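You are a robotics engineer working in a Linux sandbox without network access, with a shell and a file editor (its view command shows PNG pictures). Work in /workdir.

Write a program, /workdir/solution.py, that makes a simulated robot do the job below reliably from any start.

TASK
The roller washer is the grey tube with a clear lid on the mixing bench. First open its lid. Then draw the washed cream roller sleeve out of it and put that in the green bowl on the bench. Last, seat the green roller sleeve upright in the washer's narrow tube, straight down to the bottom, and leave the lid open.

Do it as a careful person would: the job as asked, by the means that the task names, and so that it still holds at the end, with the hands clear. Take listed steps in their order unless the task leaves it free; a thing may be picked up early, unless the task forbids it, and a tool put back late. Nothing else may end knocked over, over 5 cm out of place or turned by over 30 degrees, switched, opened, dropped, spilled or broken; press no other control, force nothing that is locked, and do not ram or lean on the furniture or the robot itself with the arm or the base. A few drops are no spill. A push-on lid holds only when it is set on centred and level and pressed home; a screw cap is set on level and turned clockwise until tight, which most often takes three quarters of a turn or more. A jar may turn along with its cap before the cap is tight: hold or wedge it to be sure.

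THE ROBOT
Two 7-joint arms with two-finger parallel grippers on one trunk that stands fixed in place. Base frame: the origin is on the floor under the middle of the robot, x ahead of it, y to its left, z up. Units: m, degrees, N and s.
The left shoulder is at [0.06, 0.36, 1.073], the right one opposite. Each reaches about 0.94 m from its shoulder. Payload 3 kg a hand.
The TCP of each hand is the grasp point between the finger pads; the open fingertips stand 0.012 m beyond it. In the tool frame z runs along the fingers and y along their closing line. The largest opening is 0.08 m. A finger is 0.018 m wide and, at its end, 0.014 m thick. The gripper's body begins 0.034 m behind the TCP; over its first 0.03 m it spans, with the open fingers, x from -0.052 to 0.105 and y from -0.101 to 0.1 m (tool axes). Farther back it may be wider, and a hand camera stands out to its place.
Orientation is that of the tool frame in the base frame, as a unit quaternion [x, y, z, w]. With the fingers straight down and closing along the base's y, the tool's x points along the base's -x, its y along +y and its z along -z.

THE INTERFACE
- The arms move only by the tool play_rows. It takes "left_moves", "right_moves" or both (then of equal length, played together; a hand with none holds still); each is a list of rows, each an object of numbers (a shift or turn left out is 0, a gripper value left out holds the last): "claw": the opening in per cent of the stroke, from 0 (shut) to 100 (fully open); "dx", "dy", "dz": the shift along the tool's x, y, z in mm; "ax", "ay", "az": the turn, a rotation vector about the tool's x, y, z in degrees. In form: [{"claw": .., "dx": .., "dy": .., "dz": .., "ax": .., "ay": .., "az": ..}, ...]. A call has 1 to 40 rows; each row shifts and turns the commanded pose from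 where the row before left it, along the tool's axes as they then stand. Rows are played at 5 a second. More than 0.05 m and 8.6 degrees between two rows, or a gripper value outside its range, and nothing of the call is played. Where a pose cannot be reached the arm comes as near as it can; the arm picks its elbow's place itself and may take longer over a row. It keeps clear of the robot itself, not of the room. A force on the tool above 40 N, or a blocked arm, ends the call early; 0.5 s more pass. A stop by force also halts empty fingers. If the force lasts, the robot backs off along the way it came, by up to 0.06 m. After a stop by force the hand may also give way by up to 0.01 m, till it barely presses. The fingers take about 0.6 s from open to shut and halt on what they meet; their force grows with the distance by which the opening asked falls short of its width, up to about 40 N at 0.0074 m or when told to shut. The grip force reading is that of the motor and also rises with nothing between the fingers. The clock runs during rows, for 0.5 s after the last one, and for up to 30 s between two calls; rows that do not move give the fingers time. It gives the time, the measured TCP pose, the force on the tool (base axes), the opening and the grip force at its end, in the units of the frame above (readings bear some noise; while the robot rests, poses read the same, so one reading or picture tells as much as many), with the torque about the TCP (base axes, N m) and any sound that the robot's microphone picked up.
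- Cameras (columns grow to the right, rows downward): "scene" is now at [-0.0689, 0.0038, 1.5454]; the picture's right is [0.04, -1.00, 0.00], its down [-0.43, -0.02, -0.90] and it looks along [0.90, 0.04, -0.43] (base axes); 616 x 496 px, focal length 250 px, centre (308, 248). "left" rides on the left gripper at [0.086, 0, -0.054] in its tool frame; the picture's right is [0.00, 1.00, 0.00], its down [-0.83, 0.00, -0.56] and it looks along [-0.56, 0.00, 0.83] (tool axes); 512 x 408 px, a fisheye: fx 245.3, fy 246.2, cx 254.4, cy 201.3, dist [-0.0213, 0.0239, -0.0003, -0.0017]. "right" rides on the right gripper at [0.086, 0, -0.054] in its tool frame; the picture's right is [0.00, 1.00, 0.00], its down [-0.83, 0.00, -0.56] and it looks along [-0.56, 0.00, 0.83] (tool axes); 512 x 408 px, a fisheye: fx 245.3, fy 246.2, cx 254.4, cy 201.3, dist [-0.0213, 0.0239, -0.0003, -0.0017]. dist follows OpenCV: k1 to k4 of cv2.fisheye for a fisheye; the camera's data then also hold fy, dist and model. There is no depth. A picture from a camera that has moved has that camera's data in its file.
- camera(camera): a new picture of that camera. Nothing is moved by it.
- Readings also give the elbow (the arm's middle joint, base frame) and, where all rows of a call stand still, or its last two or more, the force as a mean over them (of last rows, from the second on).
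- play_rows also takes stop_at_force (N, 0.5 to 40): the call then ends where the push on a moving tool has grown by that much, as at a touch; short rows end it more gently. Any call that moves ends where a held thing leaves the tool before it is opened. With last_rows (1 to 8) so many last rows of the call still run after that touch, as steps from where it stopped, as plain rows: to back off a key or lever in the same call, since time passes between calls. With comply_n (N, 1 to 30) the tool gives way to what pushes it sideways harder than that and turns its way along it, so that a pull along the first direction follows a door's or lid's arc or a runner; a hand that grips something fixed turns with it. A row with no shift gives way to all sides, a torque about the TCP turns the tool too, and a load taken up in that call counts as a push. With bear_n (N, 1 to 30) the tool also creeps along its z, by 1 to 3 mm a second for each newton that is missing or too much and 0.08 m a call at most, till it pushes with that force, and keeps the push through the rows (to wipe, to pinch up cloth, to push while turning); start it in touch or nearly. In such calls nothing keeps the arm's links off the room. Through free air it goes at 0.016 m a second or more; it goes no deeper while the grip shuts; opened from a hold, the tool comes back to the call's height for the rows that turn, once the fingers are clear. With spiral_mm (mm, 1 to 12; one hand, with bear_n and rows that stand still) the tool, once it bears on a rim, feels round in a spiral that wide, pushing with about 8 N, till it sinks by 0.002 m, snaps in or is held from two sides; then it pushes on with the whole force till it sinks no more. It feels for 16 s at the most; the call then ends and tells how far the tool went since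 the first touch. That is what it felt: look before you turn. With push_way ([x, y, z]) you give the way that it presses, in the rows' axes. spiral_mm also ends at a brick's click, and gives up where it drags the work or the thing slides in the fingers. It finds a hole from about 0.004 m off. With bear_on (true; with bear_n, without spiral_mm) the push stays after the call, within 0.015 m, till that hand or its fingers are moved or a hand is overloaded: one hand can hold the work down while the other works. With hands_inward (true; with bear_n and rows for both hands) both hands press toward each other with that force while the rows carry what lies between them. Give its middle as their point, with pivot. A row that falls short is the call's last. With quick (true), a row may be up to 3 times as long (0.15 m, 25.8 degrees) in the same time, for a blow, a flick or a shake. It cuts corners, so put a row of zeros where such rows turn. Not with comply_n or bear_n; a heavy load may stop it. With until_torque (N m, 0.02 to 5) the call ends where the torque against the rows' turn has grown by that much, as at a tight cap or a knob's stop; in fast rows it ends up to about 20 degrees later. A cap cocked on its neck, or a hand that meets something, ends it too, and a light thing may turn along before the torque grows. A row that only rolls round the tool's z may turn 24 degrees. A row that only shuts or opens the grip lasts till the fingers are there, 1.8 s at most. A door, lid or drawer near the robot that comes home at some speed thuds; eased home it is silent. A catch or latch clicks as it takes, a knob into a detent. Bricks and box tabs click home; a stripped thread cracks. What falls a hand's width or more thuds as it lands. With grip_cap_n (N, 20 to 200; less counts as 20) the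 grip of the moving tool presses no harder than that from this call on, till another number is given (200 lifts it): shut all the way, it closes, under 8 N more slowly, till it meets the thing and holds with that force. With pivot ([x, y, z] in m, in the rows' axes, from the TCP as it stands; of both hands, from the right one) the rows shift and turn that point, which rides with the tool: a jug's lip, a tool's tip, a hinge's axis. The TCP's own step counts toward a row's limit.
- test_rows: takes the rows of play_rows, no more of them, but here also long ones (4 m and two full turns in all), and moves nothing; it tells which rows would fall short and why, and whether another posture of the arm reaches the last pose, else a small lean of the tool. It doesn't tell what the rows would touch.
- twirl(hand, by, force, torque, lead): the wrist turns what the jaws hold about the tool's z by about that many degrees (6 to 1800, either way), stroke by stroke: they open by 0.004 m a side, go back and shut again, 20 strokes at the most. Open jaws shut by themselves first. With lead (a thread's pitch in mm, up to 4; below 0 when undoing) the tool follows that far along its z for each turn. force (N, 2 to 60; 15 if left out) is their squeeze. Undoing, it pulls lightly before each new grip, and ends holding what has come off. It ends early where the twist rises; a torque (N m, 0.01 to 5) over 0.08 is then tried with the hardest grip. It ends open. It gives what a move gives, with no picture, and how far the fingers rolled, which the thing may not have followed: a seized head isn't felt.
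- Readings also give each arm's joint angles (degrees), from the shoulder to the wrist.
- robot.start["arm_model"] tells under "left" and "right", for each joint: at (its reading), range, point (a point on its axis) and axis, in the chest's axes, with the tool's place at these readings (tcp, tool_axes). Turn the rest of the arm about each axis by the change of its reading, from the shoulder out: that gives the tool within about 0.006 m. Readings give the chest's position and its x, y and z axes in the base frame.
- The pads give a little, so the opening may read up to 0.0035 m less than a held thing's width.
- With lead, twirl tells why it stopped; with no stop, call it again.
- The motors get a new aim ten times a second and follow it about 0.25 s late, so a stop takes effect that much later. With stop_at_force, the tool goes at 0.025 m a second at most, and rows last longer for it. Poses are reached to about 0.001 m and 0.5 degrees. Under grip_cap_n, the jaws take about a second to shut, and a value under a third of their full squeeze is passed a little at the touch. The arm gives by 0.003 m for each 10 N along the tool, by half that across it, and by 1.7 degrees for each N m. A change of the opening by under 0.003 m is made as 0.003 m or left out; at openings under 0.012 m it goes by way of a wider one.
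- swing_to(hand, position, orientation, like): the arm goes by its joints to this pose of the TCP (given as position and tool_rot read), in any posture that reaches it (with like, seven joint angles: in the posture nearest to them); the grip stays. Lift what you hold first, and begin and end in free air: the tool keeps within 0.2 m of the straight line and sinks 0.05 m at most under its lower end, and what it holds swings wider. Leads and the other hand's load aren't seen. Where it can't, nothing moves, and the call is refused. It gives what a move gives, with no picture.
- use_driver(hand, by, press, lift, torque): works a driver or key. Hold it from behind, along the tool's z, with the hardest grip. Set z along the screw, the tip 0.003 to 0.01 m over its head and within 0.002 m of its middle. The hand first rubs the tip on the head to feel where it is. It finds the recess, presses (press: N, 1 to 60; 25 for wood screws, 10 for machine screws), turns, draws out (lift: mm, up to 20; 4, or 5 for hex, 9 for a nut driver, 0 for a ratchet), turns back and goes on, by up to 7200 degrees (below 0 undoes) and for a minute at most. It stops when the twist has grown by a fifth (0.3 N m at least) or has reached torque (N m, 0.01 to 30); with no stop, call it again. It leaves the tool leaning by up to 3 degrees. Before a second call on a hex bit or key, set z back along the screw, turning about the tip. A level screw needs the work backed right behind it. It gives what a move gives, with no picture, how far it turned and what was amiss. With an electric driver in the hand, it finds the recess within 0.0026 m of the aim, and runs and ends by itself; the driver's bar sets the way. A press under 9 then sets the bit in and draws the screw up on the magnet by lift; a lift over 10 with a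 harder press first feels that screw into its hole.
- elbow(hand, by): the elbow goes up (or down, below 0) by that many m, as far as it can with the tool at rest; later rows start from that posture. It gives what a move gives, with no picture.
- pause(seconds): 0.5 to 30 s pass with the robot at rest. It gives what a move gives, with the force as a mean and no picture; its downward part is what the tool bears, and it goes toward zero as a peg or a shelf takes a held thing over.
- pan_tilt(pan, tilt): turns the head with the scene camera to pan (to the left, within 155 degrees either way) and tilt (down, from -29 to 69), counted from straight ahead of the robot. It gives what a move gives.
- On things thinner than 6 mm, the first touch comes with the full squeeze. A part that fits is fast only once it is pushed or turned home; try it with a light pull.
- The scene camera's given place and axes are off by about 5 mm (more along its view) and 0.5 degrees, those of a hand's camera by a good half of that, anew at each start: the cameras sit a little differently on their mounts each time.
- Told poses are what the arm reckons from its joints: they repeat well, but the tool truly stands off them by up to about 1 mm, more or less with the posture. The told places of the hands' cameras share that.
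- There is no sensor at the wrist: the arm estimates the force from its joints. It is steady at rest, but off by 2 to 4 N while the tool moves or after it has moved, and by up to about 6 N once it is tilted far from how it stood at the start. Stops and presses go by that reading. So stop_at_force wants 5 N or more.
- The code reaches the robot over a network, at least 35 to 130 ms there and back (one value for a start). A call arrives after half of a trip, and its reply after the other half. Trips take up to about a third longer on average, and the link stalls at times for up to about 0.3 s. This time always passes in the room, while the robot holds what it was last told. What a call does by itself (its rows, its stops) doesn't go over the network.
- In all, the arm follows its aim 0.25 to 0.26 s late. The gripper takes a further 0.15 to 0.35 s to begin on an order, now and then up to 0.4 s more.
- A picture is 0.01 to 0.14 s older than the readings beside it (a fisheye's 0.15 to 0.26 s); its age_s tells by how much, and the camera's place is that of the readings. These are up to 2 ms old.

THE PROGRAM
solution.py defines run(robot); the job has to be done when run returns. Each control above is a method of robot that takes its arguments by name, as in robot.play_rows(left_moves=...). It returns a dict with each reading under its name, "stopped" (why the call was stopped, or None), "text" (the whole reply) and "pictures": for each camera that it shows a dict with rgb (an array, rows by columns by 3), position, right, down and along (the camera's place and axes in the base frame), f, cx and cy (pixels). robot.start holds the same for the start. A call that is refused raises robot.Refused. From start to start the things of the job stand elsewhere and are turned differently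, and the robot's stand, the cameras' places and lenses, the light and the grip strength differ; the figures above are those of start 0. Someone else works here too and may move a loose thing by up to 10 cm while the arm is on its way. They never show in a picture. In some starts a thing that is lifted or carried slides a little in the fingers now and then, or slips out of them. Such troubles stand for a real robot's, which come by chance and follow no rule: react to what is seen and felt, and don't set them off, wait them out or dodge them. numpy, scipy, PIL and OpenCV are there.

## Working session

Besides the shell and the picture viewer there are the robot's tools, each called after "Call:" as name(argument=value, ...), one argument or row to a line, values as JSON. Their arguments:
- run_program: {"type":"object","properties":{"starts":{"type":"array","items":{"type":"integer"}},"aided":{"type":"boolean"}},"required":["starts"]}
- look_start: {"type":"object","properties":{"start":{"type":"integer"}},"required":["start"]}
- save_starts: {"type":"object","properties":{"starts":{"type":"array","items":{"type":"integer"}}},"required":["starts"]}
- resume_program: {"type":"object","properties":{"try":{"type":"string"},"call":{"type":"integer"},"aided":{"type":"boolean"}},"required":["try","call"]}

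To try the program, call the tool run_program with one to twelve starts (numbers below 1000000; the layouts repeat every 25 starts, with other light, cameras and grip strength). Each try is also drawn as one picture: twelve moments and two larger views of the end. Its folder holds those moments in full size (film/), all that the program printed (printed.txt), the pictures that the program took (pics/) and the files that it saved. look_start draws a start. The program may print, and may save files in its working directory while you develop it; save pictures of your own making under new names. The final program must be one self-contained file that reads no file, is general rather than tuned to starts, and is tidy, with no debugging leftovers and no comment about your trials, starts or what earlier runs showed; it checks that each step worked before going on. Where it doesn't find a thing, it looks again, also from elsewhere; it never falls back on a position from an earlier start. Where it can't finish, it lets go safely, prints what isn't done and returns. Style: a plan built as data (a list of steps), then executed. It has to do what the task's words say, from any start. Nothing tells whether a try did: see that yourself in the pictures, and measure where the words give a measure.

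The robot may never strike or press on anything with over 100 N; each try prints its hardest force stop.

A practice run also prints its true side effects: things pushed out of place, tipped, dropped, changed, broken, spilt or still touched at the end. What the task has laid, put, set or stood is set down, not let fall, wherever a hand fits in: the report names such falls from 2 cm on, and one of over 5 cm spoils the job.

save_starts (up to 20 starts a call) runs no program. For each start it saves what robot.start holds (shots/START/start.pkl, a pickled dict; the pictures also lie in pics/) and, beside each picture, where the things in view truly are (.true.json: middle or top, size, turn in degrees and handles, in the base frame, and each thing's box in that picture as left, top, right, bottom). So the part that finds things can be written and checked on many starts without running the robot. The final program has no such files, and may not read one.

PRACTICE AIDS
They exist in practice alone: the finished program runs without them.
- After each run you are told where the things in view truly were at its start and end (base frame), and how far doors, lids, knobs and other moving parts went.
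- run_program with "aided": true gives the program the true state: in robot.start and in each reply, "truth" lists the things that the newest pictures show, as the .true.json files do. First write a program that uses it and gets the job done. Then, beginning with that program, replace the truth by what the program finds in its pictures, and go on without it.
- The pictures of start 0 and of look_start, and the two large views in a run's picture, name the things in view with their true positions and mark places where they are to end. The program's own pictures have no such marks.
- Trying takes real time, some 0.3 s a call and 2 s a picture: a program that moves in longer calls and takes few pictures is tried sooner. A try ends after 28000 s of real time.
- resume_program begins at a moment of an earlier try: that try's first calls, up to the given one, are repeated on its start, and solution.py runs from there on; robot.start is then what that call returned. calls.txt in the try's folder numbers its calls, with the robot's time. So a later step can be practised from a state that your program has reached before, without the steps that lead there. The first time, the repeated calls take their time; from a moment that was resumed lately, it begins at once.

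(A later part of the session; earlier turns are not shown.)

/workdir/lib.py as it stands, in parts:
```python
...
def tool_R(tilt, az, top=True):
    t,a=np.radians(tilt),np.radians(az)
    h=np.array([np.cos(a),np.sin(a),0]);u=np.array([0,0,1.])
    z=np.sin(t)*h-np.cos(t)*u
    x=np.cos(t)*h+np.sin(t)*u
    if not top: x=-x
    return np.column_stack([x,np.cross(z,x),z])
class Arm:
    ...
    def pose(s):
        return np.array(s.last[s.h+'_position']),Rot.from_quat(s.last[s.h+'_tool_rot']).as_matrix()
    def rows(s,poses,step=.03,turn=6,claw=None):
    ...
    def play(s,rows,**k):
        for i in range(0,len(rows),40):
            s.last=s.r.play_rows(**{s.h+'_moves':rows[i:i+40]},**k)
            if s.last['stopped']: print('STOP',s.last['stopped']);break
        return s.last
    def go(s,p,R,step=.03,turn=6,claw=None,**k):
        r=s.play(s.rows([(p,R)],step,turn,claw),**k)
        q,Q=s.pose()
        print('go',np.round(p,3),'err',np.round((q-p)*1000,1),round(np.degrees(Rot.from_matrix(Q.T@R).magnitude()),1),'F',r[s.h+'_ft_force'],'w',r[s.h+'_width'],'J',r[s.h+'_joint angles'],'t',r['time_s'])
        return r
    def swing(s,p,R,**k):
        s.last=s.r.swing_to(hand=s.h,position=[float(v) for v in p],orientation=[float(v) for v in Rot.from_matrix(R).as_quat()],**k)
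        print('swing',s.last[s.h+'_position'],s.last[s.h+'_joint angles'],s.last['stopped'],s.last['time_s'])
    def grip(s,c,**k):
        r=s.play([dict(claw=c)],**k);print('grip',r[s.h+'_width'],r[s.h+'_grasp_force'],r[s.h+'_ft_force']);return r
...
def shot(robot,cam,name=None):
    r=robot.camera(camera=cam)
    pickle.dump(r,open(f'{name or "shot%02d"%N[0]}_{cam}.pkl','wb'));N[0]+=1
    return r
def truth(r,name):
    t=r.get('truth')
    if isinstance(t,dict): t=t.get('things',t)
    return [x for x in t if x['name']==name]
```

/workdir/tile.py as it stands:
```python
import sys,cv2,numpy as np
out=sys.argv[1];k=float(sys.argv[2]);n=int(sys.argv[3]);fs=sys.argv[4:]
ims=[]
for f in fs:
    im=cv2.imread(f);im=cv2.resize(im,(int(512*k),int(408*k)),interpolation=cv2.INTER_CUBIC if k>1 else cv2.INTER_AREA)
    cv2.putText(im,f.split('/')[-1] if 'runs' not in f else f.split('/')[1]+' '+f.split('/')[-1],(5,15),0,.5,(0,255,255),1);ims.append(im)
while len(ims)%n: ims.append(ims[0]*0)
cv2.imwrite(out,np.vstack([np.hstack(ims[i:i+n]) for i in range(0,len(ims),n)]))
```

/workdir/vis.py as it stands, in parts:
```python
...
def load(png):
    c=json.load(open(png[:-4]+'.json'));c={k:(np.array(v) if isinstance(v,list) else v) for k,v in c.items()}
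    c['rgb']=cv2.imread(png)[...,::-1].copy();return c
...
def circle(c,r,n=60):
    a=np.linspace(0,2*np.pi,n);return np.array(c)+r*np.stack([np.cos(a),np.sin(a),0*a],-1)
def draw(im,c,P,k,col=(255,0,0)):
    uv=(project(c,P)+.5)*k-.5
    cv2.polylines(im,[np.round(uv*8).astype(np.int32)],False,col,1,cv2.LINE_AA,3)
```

View /workdir/v/a.png

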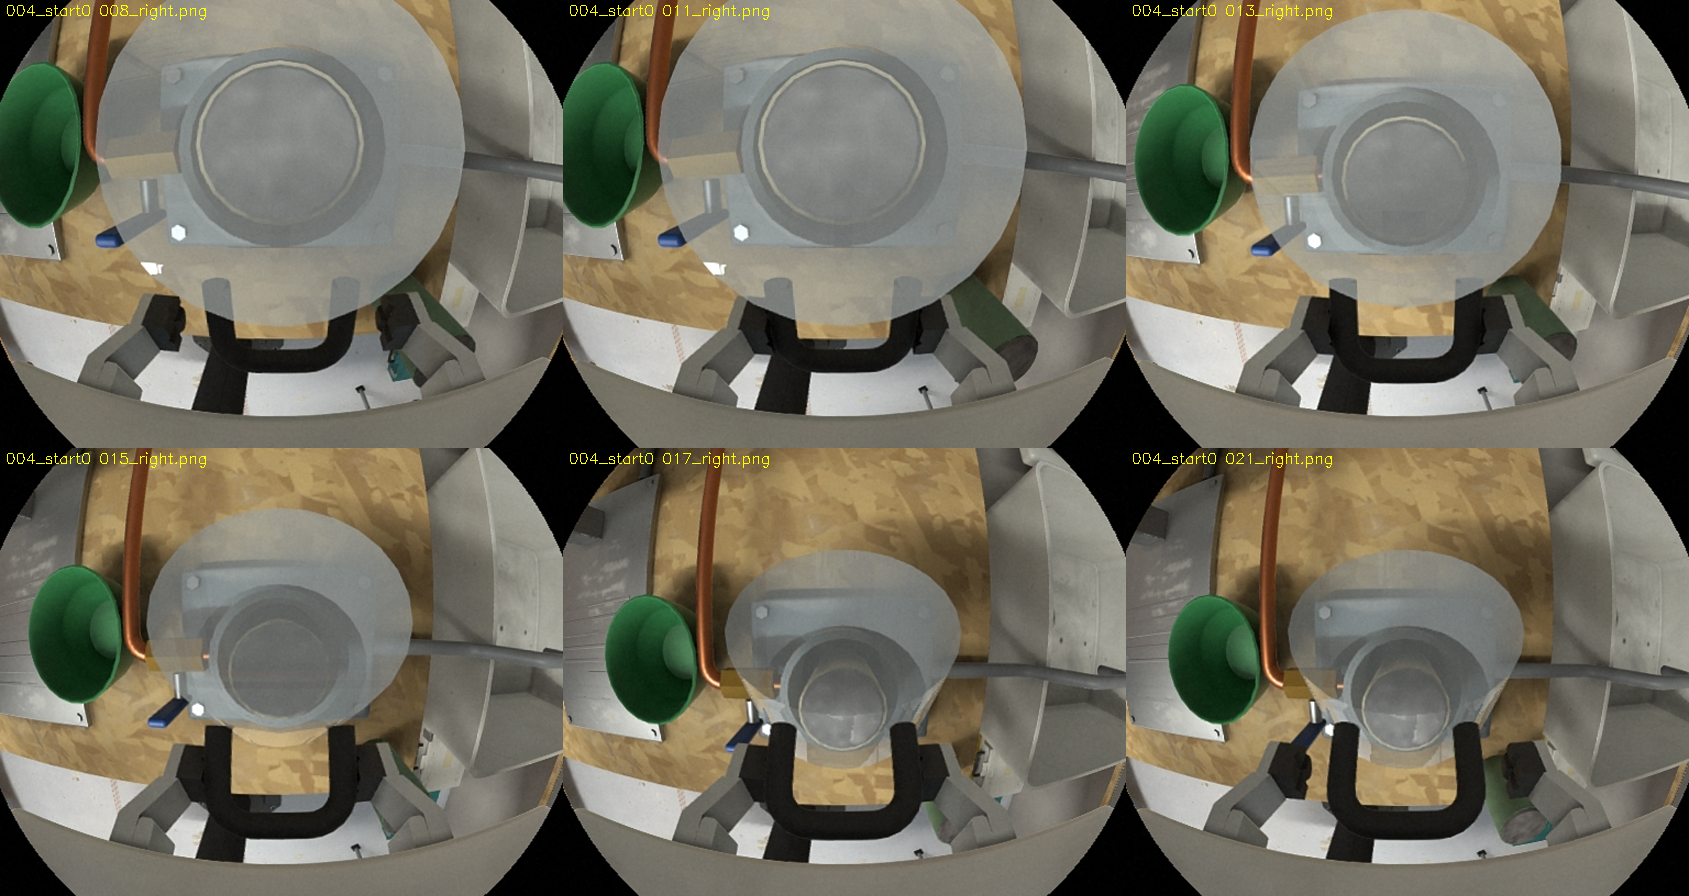

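Call:
run_program(
  starts=[0],
  aided=true,
)

```text
start 0: the program ran to its end; ended at 51 s after 43 calls; force stops 0; side effects: none; picture: runs/005_start0/film.png
truly, at the start (base frame, m): roller washer lid middle [0.773, -0.21, 0.977], turned to -0.0 degrees (shut 0.0, open 120.0); used roller sleeve middle [0.78, -0.21, 0.916], turned 90.0 degrees; plaster bowl middle [0.802, -0.002, 0.863], turned -97.0 degrees; used roller sleeve middle [0.635, -0.332, 0.88], turned 53.0 degrees; water doser stopcock middle [0.882, 0.03, 1.171], turned to -0.0 degrees (shut 0.0, open 90.0); roller washer water valve middle [0.743, -0.125, 0.917], turned to -0.0 degrees (shut 0.0, open 90.0)
truly, at the end (base frame, m): roller washer lid middle [0.86, -0.21, 1.005], turned to 77.9 degrees (shut 0.0, open 120.0); used roller sleeve middle [0.78, -0.21, 0.916], turned 91.0 degrees; plaster bowl middle [0.802, -0.002, 0.863], turned -97.0 degrees; used roller sleeve middle [0.635, -0.332, 0.88], turned 53.0 degrees; roller washer water valve middle [0.743, -0.125, 0.917], turned to -0.0 degrees (shut 0.0, open 90.0); roller washer flow wheel middle [0.729, -0.21, 0.89], turned to 0.0 degrees (shut 0.0, open 360.0); water doser stopcock middle [0.882, 0.03, 1.171], turned to -0.0 degrees (shut 0.0, open 90.0); water doser amount dial middle [0.832, 0.265, 1.205], turned to 0.0 degrees (shut 0.0, open 180.0)
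truly, parts that move: roller washer lid turns from 0 (shut) to 120 (open) degrees: -0 at the start, -0 to 109.2 on the way, 77.9 at the end; water doser stopcock turns from 0 (shut) to 90 (open) degrees: -0 at the start, -0 to -0 on the way, -0 at the end; roller washer water valve turns from 0 (shut) to 90 (open) degrees: -0 at the start, -0 to -0 on the way, -0 at the end; roller washer flow wheel turns from 0 (shut) to 360 (open) degrees: 0 at the start, 0 to 0 on the way, 0 at the end; water doser amount dial turns from 0 (shut) to 180 (open) degrees: 0 at the start, 0 to 0 on the way, 0 at the end
30 [1.6, -3.7, -6.4] [-0.25, -0.09, 0.01] 0.0529 [7.7, 20.1, 5.5, 104.5, -11.6, 34.0, -159.3] [ 0.2 -0.1 -2.9]
   lid [31.3] []
45 [2.1, -1.7, -12.9] [-0.2, 0.07, -0.04] 0.0529 [7.5, 23.1, 5.4, 98.2, -11.9, 35.5, -159.6] [-0.1  0.  -4.5]
   lid [47.1] []
STOP stopped in row 3 (right hand): the held thing left the tool; the commanded pose is now the measured one
60 [-0.3, -0.3, -0.9] [-0.04, -0.22, -0.06] 0.043 [7.6, 26.6, 5.2, 90.4, -12.8, 37.2, -159.6] [-0.4  0.6  8.1]
   lid [70.1] []
75 [-1.8, -1.0, 0.1] [0.08, -0.19, -0.25] 0.008 [7.4, 33.3, 5.3, 80.9, -12.9, 39.7, -160.8] [-0.2  0.1  1.1]
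   lid [83.3] []
90 [-2.2, -2.4, -0.3] [0.1, -0.18, -0.07] 0.0 [7.4, 40.2, 5.3, 71.4, -13.0, 40.8, -161.5] [-0.6 -0.1 -0.6]
   lid [94.4] []
105 [-5.0, -1.8, -2.5] [-0.06, -0.44, 0.06] 0.0 [7.5, 48.0, 5.3, 60.8, -13.3, 41.9, -162.7] [ 0.1  0.2 -1.3]
   lid [108.9] []
grip 0.0097 0.0 [-4.5, -1.7, -3.3]
   lid [109.2] []
go [ 0.846 -0.21   1.083] err [  1.8   0.1 -17.8] 0.1 F [-2.6, 2.2, -38.0] w 0.0106 J [7.0, 32.8, 5.6, 83.1, -14.7, 34.9, -159.2] t 31.6
   lid [82.0] []
go [ 0.76 -0.21  1.05] err [-1.1 -0.4 20.4] 0.6 F [-0.8, -1.5, 0.8] w 0.0798 J [-1.1, 17.3, 13.8, 107.3, -7.9, 25.8, -174.4] t 33.4
   lid [74.9] []
go [ 0.69 -0.21  1.05] err [-0.3  0.3 -1. ] 0.3 F [-2.0, -2.0, 0.4] w 0.0798 J [-1.4, 8.1, 14.7, 123.4, -7.9, 18.8, -172.5] t 35.1
   lid [74.9] []
go [ 0.78  -0.21   0.962] err [0.4 0.  0.2] 0.3 F [-1.4, -1.0, 0.0] w 0.0798 J [2.2, 29.5, 9.6, 105.3, -12.3, 16.2, -171.7] t 36.8
   lid [77.9] []
grip 0.0531 40.2 [-1.5, -0.9, -0.5]
   lid [77.9] []
go [ 0.78 -0.21  1.07] err [-0.2  0.4 -0.2] 0.3 F [-2.0, 0.1, -0.7] w 0.0531 J [-1.0, 20.9, 14.0, 101.7, -9.3, 28.5, -174.2] t 40.1
   lid [77.9] []
go [ 0.7  -0.19  1.07] err [-0.1 -0.2 -0.8] 0.1 F [-1.1, -2.4, -0.9] w 0.0531 J [-0.5, 8.7, 15.5, 119.2, -9.2, 22.6, -170.2] t 41.4
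   lid [77.9] []
go [ 0.78 -0.21  1.07] err [ 0.1 -0.3  1.6] 0.1 F [-2.2, -1.0, -0.7] w 0.0531 J [-1.9, 20.9, 14.9, 101.8, -9.7, 28.1, -174.0] t 42.9
STOP stopped in row 4 (right hand): the force on the tool changed by as much as was asked; the commanded pose now lies on the row's line, as far along as the tool got
go [ 0.78  -0.21   0.955] err [0.2 0.4 6.9] 0.5 F [-1.8, -1.0, 1.1] w 0.0531 J [1.5, 29.5, 10.3, 105.6, -13.0, 15.6, -171.7] t 48.2
   lid [77.9] []
grip 0.08 0.1 [-1.7, -0.9, 1.3]
go [ 0.76 -0.21  1.05] err [-0.1  0.  -1.1] 0.3 F [-1.4, -2.5, 0.3] w 0.08 J [-1.7, 19.1, 14.5, 107.7, -9.8, 24.2, -173.3] t 51.0
   lid [77.9] []
```

```bash
cd /workdir; ls runs/005_start0/pics/*right.png; python3 tile.py v/a.png 0.95 4 $(ls runs/005_start0/pics/*right.png | sed -n 4,19p)
```

```text
runs/005_start0/pics/000_right.png
runs/005_start0/pics/010_right.png
runs/005_start0/pics/012_right.png
runs/005_start0/pics/014_right.png
runs/005_start0/pics/017_right.png
runs/005_start0/pics/019_right.png
runs/005_start0/pics/021_right.png
runs/005_start0/pics/023_right.png
runs/005_start0/pics/026_right.png
runs/005_start0/pics/028_right.png
runs/005_start0/pics/030_right.png
runs/005_start0/pics/033_right.png
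runs/005_start0/pics/035_right.png
runs/005_start0/pics/037_right.png
runs/005_start0/pics/040_right.png
runs/005_start0/pics/042_right.png
runs/005_start0/pics/047_right.png
runs/005_start0/pics/050_right.png
```

View /workdir/v/a.png

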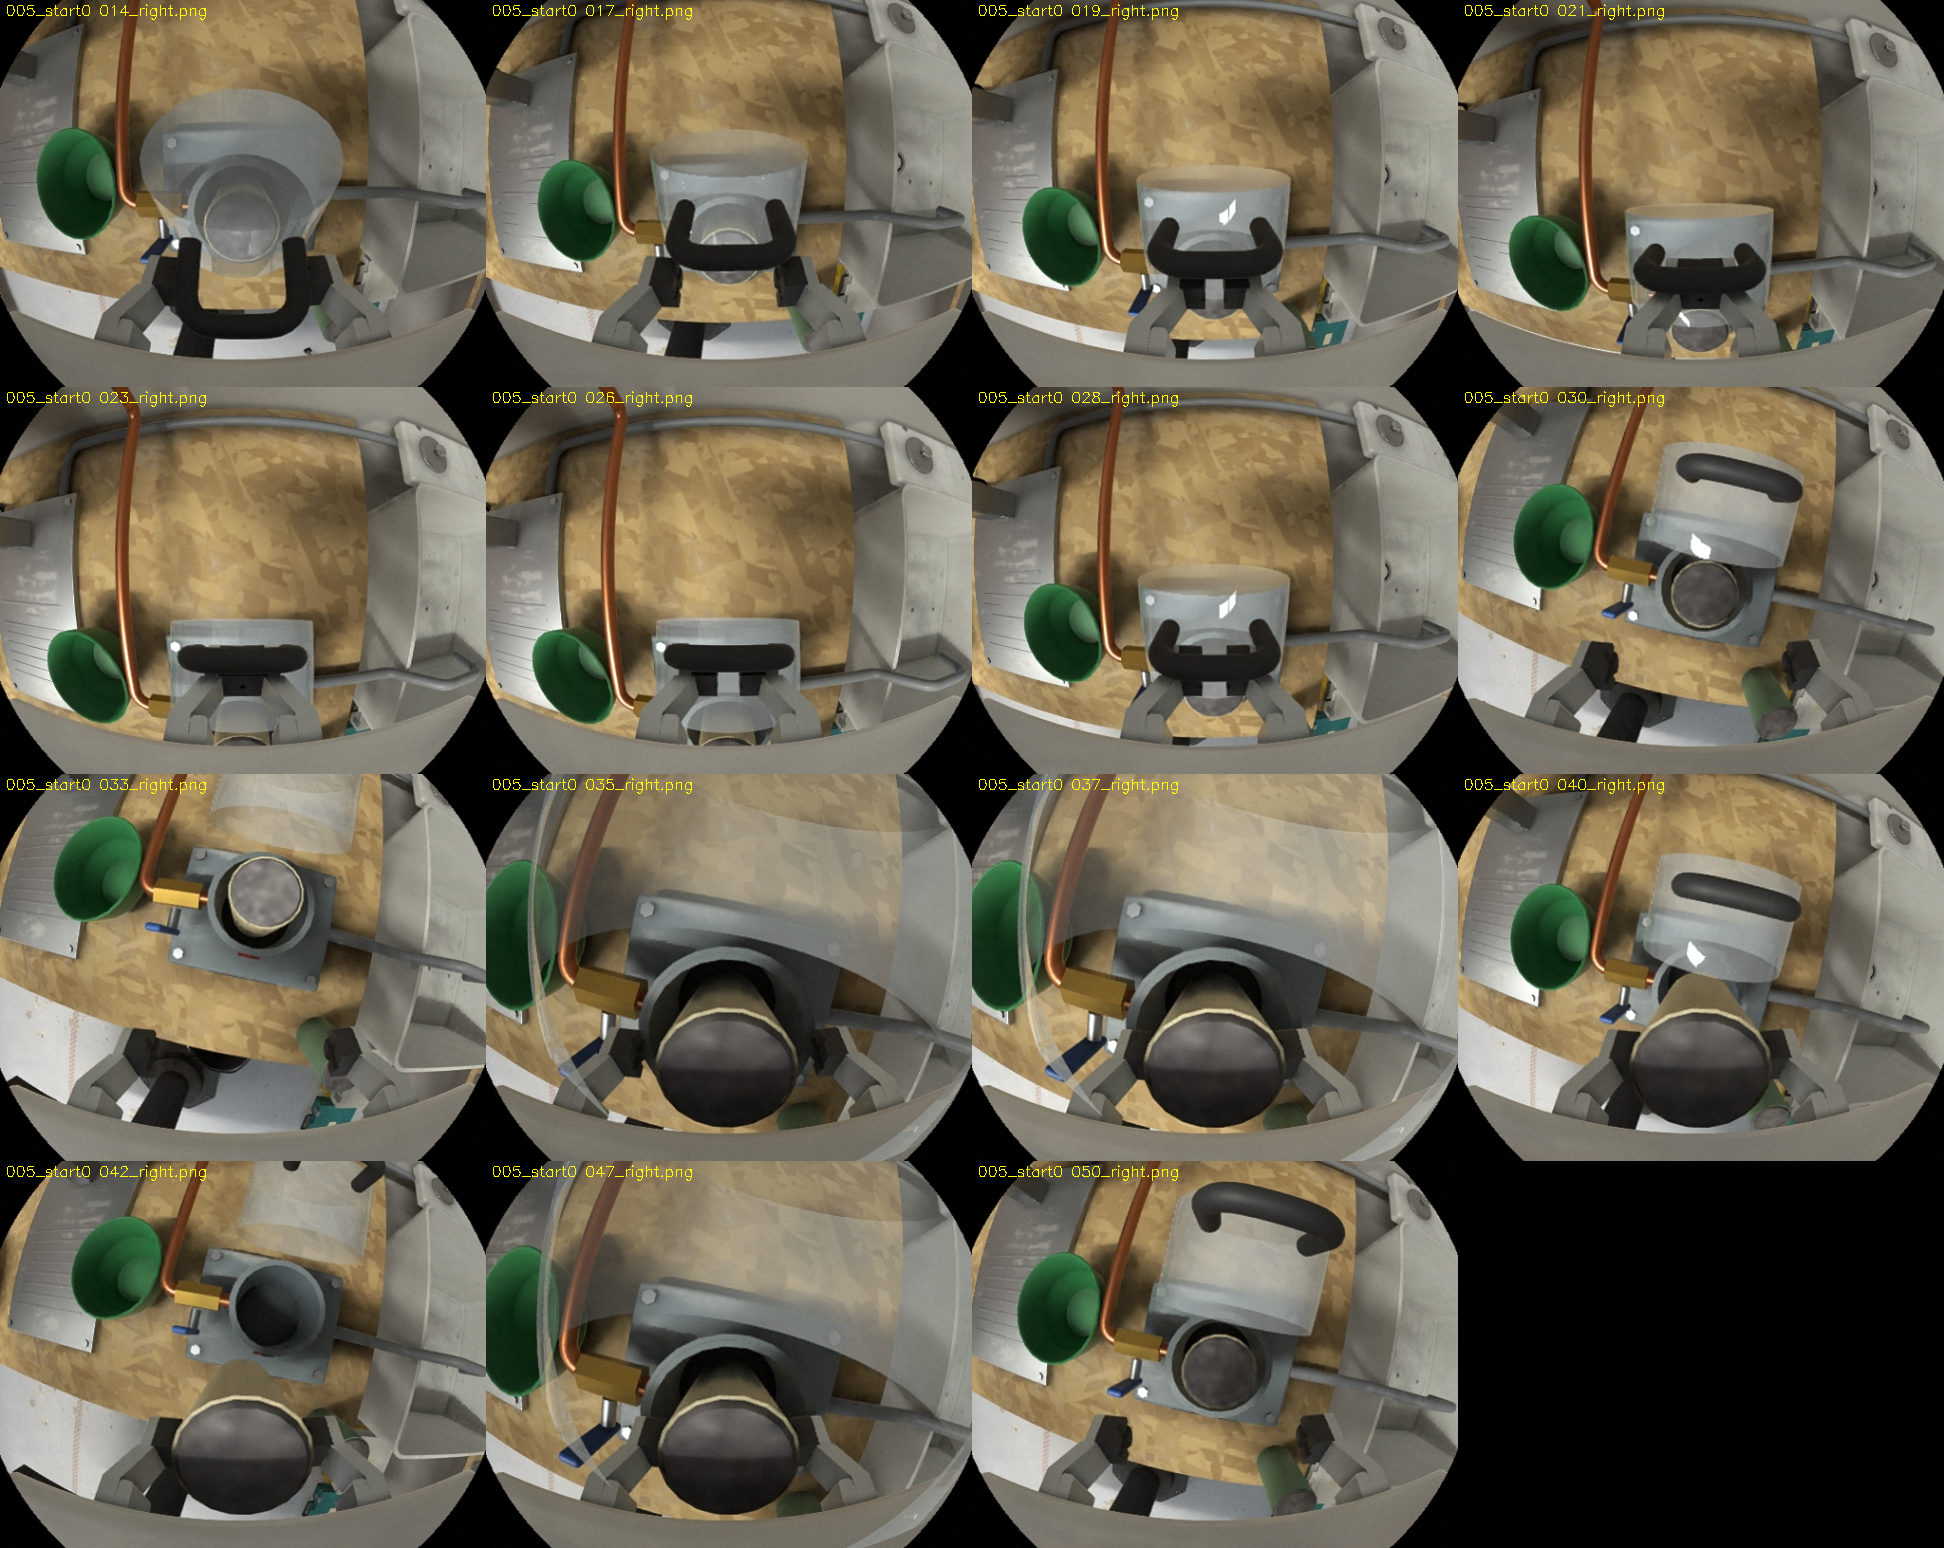

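```bash
cd /workdir; cat > e3.py <<'E'
def run(robot):
    lid=truth(robot.start,'roller washer lid')[0];H=np.array(lid['pivot']);W=np.array([H[0]-.054,H[1],0])
    h='right' if W[1]<.03 else 'left';s=1 if h=='right' else -1
    A=Arm(robot,h);L=Arm(robot,'left' if s>0 else 'right')
    robot.pan_tilt(pan=0,tilt=35)
    L.go([.42,.4*s,1.25],tool_R(0,0,False))
    A.swing([.6,W[1]-.05*s,1.15],tool_R(20,0),like=[14,0,0,120,-15,30,-155])
    def P(th,x=-.12,z=.042,y=0):
        a=np.radians(th)
        return H+[x*np.cos(a)+z*np.sin(a),y,-x*np.sin(a)+z*np.cos(a)]
    far=np.hypot(W[0]-.06,W[1]+s*.36)>.8
    def T(th): return tool_R((30+th/70*12) if far else 20,0)
    def now(): 
        r=shot(robot,h);print('   lid',[t['now'] for t in truth(r,'roller washer lid')])
    def rep(r,p): print(r[h+'_ft_force'],r[h+'_torque'],r[h+'_width'],r[h+'_joint angles'],np.round((A.pose()[0]-p)*1000,1))
    A.go(P(0)+[-.02,0,.06],T(0))
    A.go(P(0),T(0),step=.015)
    for a,b in[(0,25),(26,50),(51,75)]:
        A.go(P(a),T(a))
        A.grip(0,grip_cap_n=20)
        r=A.play(A.rows([(P(t),T(t)) for t in np.linspace(a,b,7)[1:]]));rep(r,P(b));now()
        A.grip(100);now()
    A.go(P(75)+[-.06,0,.025],T(75));now()
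    az=np.degrees(np.arctan2(W[1]-.046*s+s*.36,W[0]-.06));R=tool_R(52 if far else 42,az)
    def Q(th): return P(th,-.07,0,-.046*s)-R@[.009,0,.012]
    A.go(Q(75)+[-.03,0,.02],R);A.grip(0);now()
    A.go(Q(70),R);now()
    for a,b in[(70,85),(85,100),(100,112),(112,118)]:
        r=A.play(A.rows([(Q(t),R) for t in np.linspace(a,b,4)[1:]]));rep(r,Q(b));now()
    A.go(Q(118)+[-.05,0,.04],R);A.grip(100);now()
    A.go(W+[-.02,0,1.08],tool_R(30,az));now()
    if not far:
        A.go([.6,-.2,1.15],tool_R(20,0));A.grip(0)
        L.go([.58,.02,1.25],tool_R(0,-90,False));shot(robot,'left')
        L.go([.58,.04,1.22],tool_R(50,-90,False));shot(robot,'left')
        L.go([.50,.04,1.22],tool_R(50,-70,False));shot(robot,'left')
        L.go([.68,.04,1.22],tool_R(50,-100,False));r=shot(robot,'left');print(r['text'])
E
cat lib.py e3.py > solution.py
```

```text
(no output)
```

Call:
run_program(
  starts=[0,16],
  aided=true,
)

```text
start 0: the program ran to its end; ended at 68 s after 53 calls; force stops 0; side effects: none; picture: runs/006_start0/film.png
truly, at the start (base frame, m): roller washer lid middle [0.773, -0.21, 0.977], turned to -0.0 degrees (shut 0.0, open 120.0); used roller sleeve middle [0.78, -0.21, 0.916], turned 90.0 degrees; plaster bowl middle [0.802, -0.002, 0.863], turned -97.0 degrees; used roller sleeve middle [0.635, -0.332, 0.88], turned 53.0 degrees; water doser stopcock middle [0.882, 0.03, 1.171], turned to -0.0 degrees (shut 0.0, open 90.0); roller washer water valve middle [0.743, -0.125, 0.917], turned to -0.0 degrees (shut 0.0, open 90.0)
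truly, at the end (base frame, m): roller washer lid middle [0.897, -0.21, 0.973], turned to 118.3 degrees (shut 0.0, open 120.0); used roller sleeve middle [0.78, -0.21, 0.916], turned 90.0 degrees; plaster bowl middle [0.802, -0.002, 0.863], turned -97.0 degrees; used roller sleeve middle [0.635, -0.332, 0.88], turned 53.0 degrees; roller washer tube top [0.78, -0.21, 0.856], turned -90.0 degrees; water doser stopcock middle [0.882, 0.03, 1.171], turned to -0.0 degrees (shut 0.0, open 90.0); water doser amount dial middle [0.832, 0.265, 1.205], turned to 0.0 degrees (shut 0.0, open 180.0); roller washer water valve middle [0.743, -0.125, 0.917], turned to -0.0 degrees (shut 0.0, open 90.0); roller washer flow wheel middle [0.729, -0.21, 0.89], turned to 0.0 degrees (shut 0.0, open 360.0)
truly, parts that move: roller washer lid turns from 0 (shut) to 120 (open) degrees: -0 at the start, -0 to 118.3 on the way, 118.3 at the end; water doser stopcock turns from 0 (shut) to 90 (open) degrees: -0 at the start, -0 to -0 on the way, -0 at the end; roller washer water valve turns from 0 (shut) to 90 (open) degrees: -0 at the start, -0 to -0 on the way, -0 at the end; roller washer flow wheel turns from 0 (shut) to 360 (open) degrees: 0 at the start, 0 to 0 on the way, 0 at the end; water doser start button slides from 0 (shut) to 4 (open) mm: -0 at the start, -0 to -0 on the way, -0 at the end; water doser amount dial turns from 0 (shut) to 180 (open) degrees: 0 at the start, 0 to 0 on the way, 0 at the end
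 3.5, 104.7, -8.8, 36.1, -160.6] t 19.6
grip 0.0529 20.5 [-1.6, -1.6, -0.8]
[-1.7, -1.4, -3.3] [0.2, -0.23, 0.36] 0.0531 [9.0, 26.0, 3.9, 90.8, -8.7, 44.1, -162.9] [-0.  -0.1 -1.6]
   lid [52.1]
grip 0.08 0.1 [-1.3, -1.4, -0.5]
   lid [52.3]
go [ 0.791 -0.21   1.058] err [-0.  -0.2 -0.3] 0.3 F [-1.6, -1.0, 0.4] w 0.08 J [8.9, 26.3, 4.0, 90.1, -8.2, 44.4, -162.7] t 25.7
grip 0.0529 19.4 [-1.8, -0.7, 0.7]
[-4.1, -0.2, -10.7] [0.11, -0.11, 0.19] 0.0529 [8.4, 37.1, 4.4, 72.0, -8.0, 51.8, -165.0] [-0.1 -0.3 -3.5]
   lid [78.2]
grip 0.08 0.1 [-1.2, -0.6, -0.1]
   lid [78.1]
go [ 0.784 -0.21   1.09 ] err [ 0.5 -0.2  1.8] 0.4 F [-0.9, -1.7, -0.5] w 0.08 J [8.1, 23.3, 5.1, 89.9, -8.6, 47.2, -162.6] t 33.4
   lid [78.1]
go [ 0.771 -0.258  1.029] err [-0.4  0.3  2.2] 0.5 F [-3.1, -1.8, 0.1] w 0.08 J [2.5, 20.3, 4.5, 115.0, -12.3, 2.7, -170.1] t 35.1
grip 0.0 26.2 [-3.0, -2.3, 0.6]
   lid [78.1]
go [ 0.795 -0.258  1.007] err [-0.3 -1.2  0.6] 0.4 F [-3.4, 0.5, 0.4] w 0.0 J [0.8, 26.1, 6.1, 109.7, -12.3, 2.6, -171.3] t 40.2
   lid [78.1]
[-2.2, -1.4, -0.2] [-0.1, -0.18, -0.05] 0.0 [1.2, 28.5, 5.9, 105.1, -12.5, 4.8, -170.7] [ 0.5  1.  -0. ]
   lid [85.7]
[-2.7, -1.6, -0.7] [-0.11, -0.29, -0.06] 0.0 [0.1, 31.4, 7.1, 101.0, -12.2, 5.6, -171.5] [-0.7 -0.5 -0.2]
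   lid [99.9]
[-3.3, -2.1, 0.4] [0.16, -0.27, -0.13] 0.0 [0.4, 34.1, 6.9, 96.8, -12.6, 7.7, -171.6] [-0.2  0.6 -0.6]
   lid [112.8]
[-2.9, -1.2, 1.3] [0.01, -0.15, -0.08] 0.0 [-0.6, 35.5, 8.0, 94.9, -12.5, 8.3, -172.7] [ 0.  -0.8  0.1]
   lid [118.3]
go [ 0.802 -0.258  1.043] err [0.4 0.4 0.3] 0.2 F [-2.7, -1.7, 0.8] w 0.0 J [0.9, 24.0, 6.5, 107.4, -10.3, 6.6, -172.5] t 46.9
grip 0.08 0.1 [-2.5, -1.8, 0.6]
   lid [118.3]
go [ 0.76 -0.21  1.08] err [-0.3 -0.3 -0.2] 0.3 F [-0.5, -1.5, -0.2] w 0.08 J [4.0, 16.5, 8.7, 106.3, -9.5, 27.6, -169.0] t 49.9
   lid [118.3]
go [ 0.6  -0.2   1.15] err [1.2 0.3 0.8] 0.2 F [-1.2, -1.4, 0.1] w 0.08 J [6.3, -9.6, 11.0, 123.4, -5.6, 47.1, -159.6] t 52.5
grip 0.0 23.4 [-1.3, -1.5, -0.1]
go [0.58 0.02 1.25] err [ 1.4 -0.5 -0.5] 0.4 F [-2.4, 0.4, -1.7] w 0.08 J [35.5, 13.6, -2.8, 74.3, 0.5, 92.3, -57.1] t 61.0
go [0.58 0.04 1.22] err [ 0.   0.6 -0.1] 0.4 F [-3.1, 1.4, -4.0] w 0.08 J [26.7, -2.3, -6.0, 110.1, 53.6, 62.7, -91.2] t 63.6
go [0.5  0.04 1.22] err [-0.2  0.3  0.4] 0.3 F [-2.4, 2.4, -2.2] w 0.08 J [30.9, -20.7, 0.2, 132.2, 51.8, 37.9, -72.8] t 65.2
go [0.68 0.04 1.22] err [-0.1 -0.4 -0.7] 0.2 F [-1.3, 0.8, -5.4] w 0.08 J [22.9, 21.0, -9.9, 78.4, 54.0, 82.0, -95.0] t 68.1
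taken

start 16: the program ran to its end; ended at 51 s after 43 calls; force stops 0; side effects: none; picture: runs/006_start16/film.png
truly, at the start (base frame, m): roller washer lid middle [0.824, -0.01, 0.977], turned to -0.0 degrees (shut 0.0, open 120.0); used roller sleeve middle [0.842, -0.005, 0.916], turned 109.0 degrees; plaster bowl middle [0.721, 0.15, 0.863], turned -84.0 degrees; used roller sleeve middle [0.66, 0.012, 0.88], turned -64.0 degrees; water doser start button middle [0.886, 0.295, 1.22], slid to -0.0 (shut 0.0, open 0.004)
truly, at the end (base frame, m): roller washer lid middle [0.947, -0.01, 0.972], turned to 118.9 degrees (shut 0.0, open 120.0); used roller sleeve middle [0.842, -0.005, 0.916], turned 109.0 degrees; plaster bowl middle [0.721, 0.15, 0.863], turned -84.0 degrees; used roller sleeve middle [0.66, 0.012, 0.88], turned -64.0 degrees; roller washer water valve middle [0.793, 0.075, 0.917], turned to -0.0 degrees (shut 0.0, open 90.0); water doser stopcock middle [0.932, 0.23, 1.171], turned to -0.0 degrees (shut 0.0, open 90.0); water doser start button middle [0.886, 0.295, 1.22], slid to -0.0 (shut 0.0, open 0.004)
truly, parts that move: roller washer lid turns from 0 (shut) to 120 (open) degrees: -0 at the start, -0 to 118.9 on the way, 118.9 at the end; water doser start button slides from 0 (shut) to 4 (open) mm: -0 at the start, -0 to -0 on the way, -0 at the end; roller washer water valve turns from 0 (shut) to 90 (open) degrees: -0 at the start, -0 to -0 on the way, -0 at the end; water doser stopcock turns from 0 (shut) to 90 (open) degrees: -0 at the start, -0 to -0 on the way, -0 at the end
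 ] err [-0.6  0.   0.3] 0.5 F [0.6, -3.1, -0.6] w 0.08 J [21.5, 29.7, 8.8, 89.8, -30.1, 38.0, -131.4] t 9.4
go [ 0.764 -0.01   0.98 ] err [ 1.  -0.3  0. ] 0.4 F [0.9, -1.7, 0.7] w 0.08 J [21.9, 37.0, 6.9, 87.2, -33.3, 32.4, -129.2] t 11.0
go [ 0.764 -0.01   0.98 ] err [ 0.2 -0.5 -1.1] 0.4 F [0.7, -1.3, 0.0] w 0.08 J [21.4, 37.0, 7.4, 87.3, -32.6, 32.4, -129.7] t 11.8
grip 0.0528 19.5 [0.6, -0.6, -0.1]
[4.5, -2.6, -5.8] [0.08, 0.36, 0.34] 0.0529 [21.6, 38.2, 7.0, 79.9, -33.3, 35.5, -131.7] [ 1.1 -0.2 -2.7]
   lid [26.7]
grip 0.08 0.0 [2.1, -1.6, -0.6]
   lid [26.9]
go [ 0.795 -0.01   1.028] err [-1.8  0.8  2.9] 0.7 F [1.5, -2.2, -0.6] w 0.08 J [21.8, 37.3, 6.6, 80.9, -33.9, 34.1, -130.2] t 18.8
grip 0.0528 19.4 [1.8, -5.6, -0.8]
[-1.0, -6.5, -0.6] [0.03, 0.13, 0.6] 0.0529 [21.5, 44.4, 6.7, 66.6, -33.2, 38.2, -134.6] [-0.7 -0.2 -0.6]
   lid [52.6]
grip 0.08 0.1 [1.4, -3.2, -0.2]
   lid [52.8]
go [ 0.841 -0.01   1.058] err [-0.2  0.6 -0.2] 0.2 F [2.3, -1.6, -0.8] w 0.08 J [21.7, 44.6, 6.3, 66.5, -33.7, 37.3, -133.9] t 25.0
grip 0.0529 20.2 [1.1, -3.1, 1.6]
[-1.2, -3.1, -8.3] [0.17, 0.23, 0.54] 0.0528 [22.1, 60.6, 6.6, 39.9, -31.6, 43.7, -140.7] [ 0.1 -0.1 -3.4]
   lid [78.8]
grip 0.0798 0.0 [1.2, -2.6, -1.0]
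   lid [78.9]
go [ 0.834 -0.01   1.09 ] err [-0.   1.   2.5] 0.7 F [3.0, -2.0, -1.3] w 0.0798 J [23.0, 40.0, 4.2, 70.7, -37.4, 34.1, -129.9] t 33.4
   lid [78.9]
go [ 0.822 -0.062  1.026] err [ 0.1 -0.3  0.2] 0.2 F [2.2, -2.2, -0.6] w 0.0798 J [9.2, 38.7, 9.8, 89.9, -43.5, 0.3, -144.1] t 35.0
grip 0.0 23.0 [3.1, -1.6, -1.3]
   lid [78.9]
go [ 0.846 -0.062  1.004] err [-0.1 -0.7  1. ] 0.4 F [1.2, -2.2, -0.8] w 0.0 J [7.5, 44.9, 12.1, 83.1, -42.7, 1.2, -146.9] t 40.9
   lid [78.9]
[0.9, -2.1, -0.7] [0.16, -0.05, 0.12] 0.0 [6.5, 48.1, 14.4, 77.9, -42.0, 3.9, -149.9] [-0.5  0.1 -0.5]
   lid [84.9]
[1.9, -1.1, -0.8] [-0.16, -0.02, 0.11] 0.0 [4.7, 52.3, 18.3, 71.6, -40.4, 7.5, -154.4] [ 0.1 -0.1 -0.6]
   lid [100.5]
[1.5, -1.9, -0.2] [-0.17, 0.01, 0.23] 0.0 [3.9, 56.1, 21.1, 66.4, -39.3, 9.6, -158.2] [-0.2  0.6  0.3]
   lid [112.1]
[1.4, -1.5, -1.7] [-0.02, -0.06, 0.17] 0.0 [4.6, 58.0, 20.6, 63.4, -39.2, 10.0, -158.3] [0.6 0.  0.3]
   lid [118.9]
go [ 0.853 -0.062  1.04 ] err [-0.5 -0.1 -0.2] 0.2 F [2.2, -2.1, 0.4] w 0.0 J [3.9, 43.7, 17.9, 81.3, -41.9, 5.9, -150.8] t 47.6
grip 0.0798 0.0 [1.9, -2.3, 0.2]
   lid [118.9]
go [ 0.81 -0.01  1.08] err [0.  0.4 0.3] 0.2 F [0.6, -0.9, -1.3] w 0.0798 J [4.5, 41.9, 30.4, 71.1, -30.4, 43.3, -161.4] t 50.8
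   lid [118.9]
```

```bash
cd /workdir; P=runs/006_start0/pics; python3 tile.py v/a.png 1.1 3 $(ls $P/*left.png | tail -4) $(ls $P/*right.png | tail -2)
```

```text
(no output)
```

View /workdir/v/a.png

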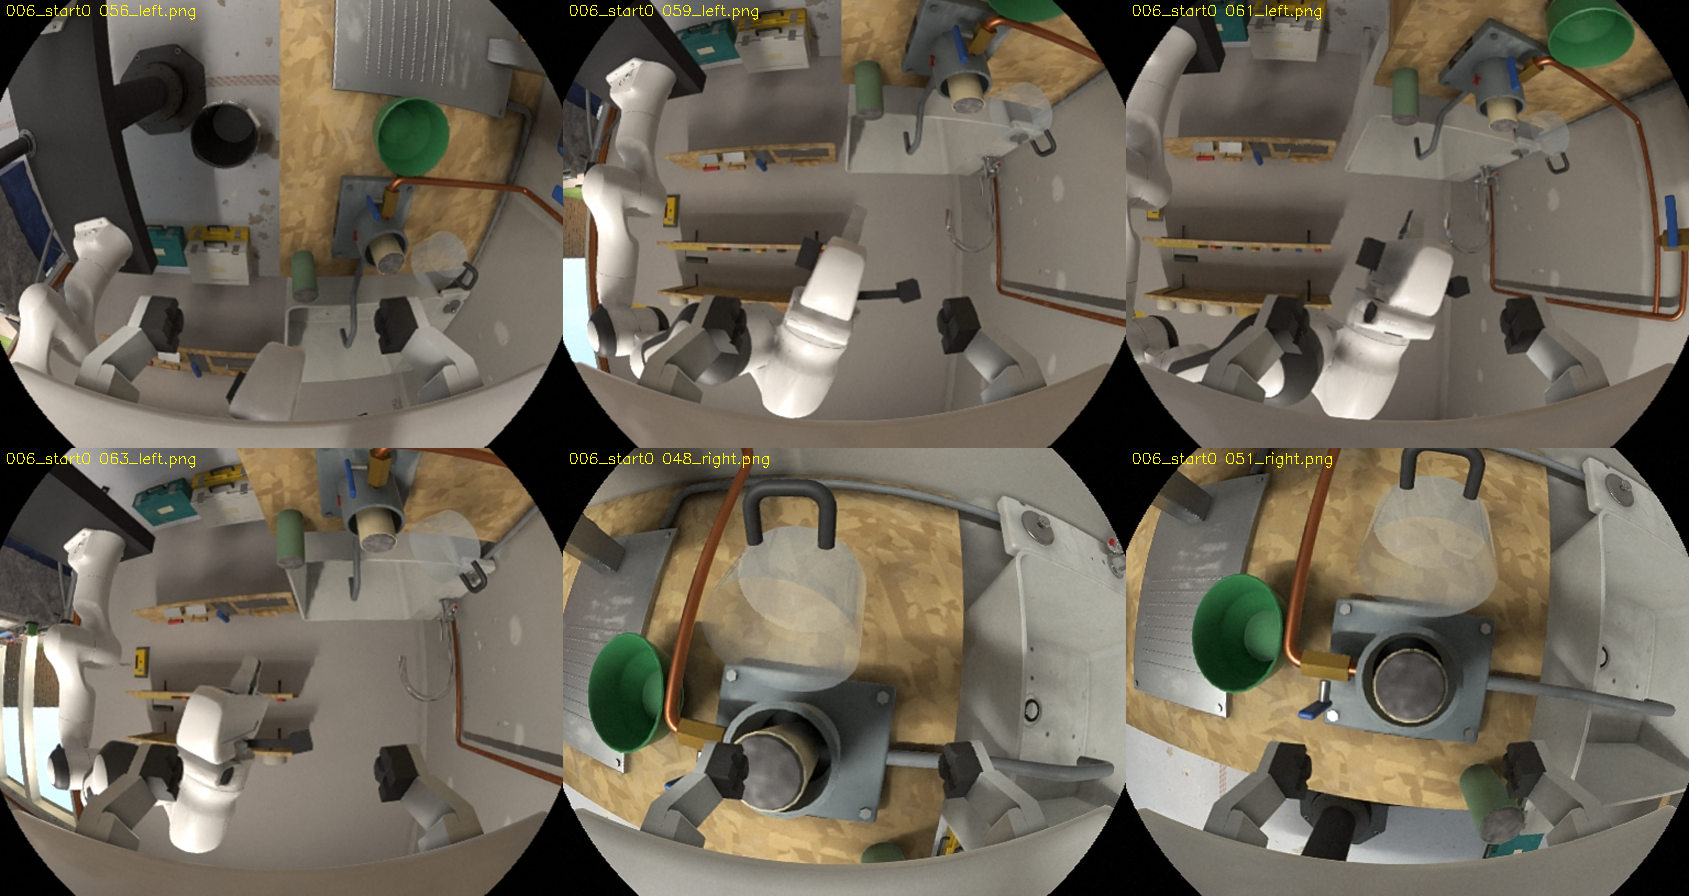

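```bash
cd /workdir; cat > t2.py <<'E'
from vis import *
import glob
def box(lo,hi):
    L=[]
    for ax in range(3):
        for i in(0,1):
            for j in(0,1):
                a=np.array(lo,float);o=[k for k in range(3) if k!=ax]
                a[o[0]]=(lo,hi)[i][o[0]];a[o[1]]=(lo,hi)[j][o[1]];b=a.copy();b[ax]=hi[ax];L.append(np.linspace(a,b,12))
    return L
ims=[]
for f,W,B in[('runs/003_start6/pics/029_right.png',[.78,-.21,0],[.906,-.001,0]),('runs/006_start0/pics/061_left.png',[.78,-.21,0],[.802,-.002,0]),('runs/006_start0/pics/056_left.png',[.78,-.21,0],[.802,-.002,0]),('runs/003_start6/pics/030_scene.png',[.78,-.21,0],[.906,-.001,0])]:
    c=load(f);k=1.8 if 'scene' not in f else 4;W=np.array(W);B=np.array(B);im=cv2.resize(c['rgb'],None,fx=k,fy=k,interpolation=cv2.INTER_CUBIC)
    for l in box([.06,.275,1.135],[.22,.52,1.29])+box([-.075,-.095,.82],[.075,.095,.856]): draw(im,c,W+l,k)
    for l in[[[.098,.24,1.12],[.098,.24,1.2]],[[-.042,.085,.895],[-.042,.085,.96]],[[0,.13,.9],[.35,.13,.9]],[[.35,.13,.9],[.35,.13,1.3]],[[.124,.28,1.19],[.124,.18,1.19]],[[.124,.18,1.19],[.35,.18,1.19]]]: draw(im,c,W+np.linspace(*np.array(l),10),k,(255,255,0))
    for z,r in[(.906,.069),(.827,.04)]: draw(im,c,circle(B+[0,0,z],r),k,(255,0,255))
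    if 'scene' in f: im=im[500:500+734,500:500+922]
    ims.append(im)
cv2.imwrite('v/a.png',np.vstack([np.hstack(ims[:2]),np.hstack(ims[2:])])[...,::-1])
E
python3 t2.py
```

```text
(no output)
```

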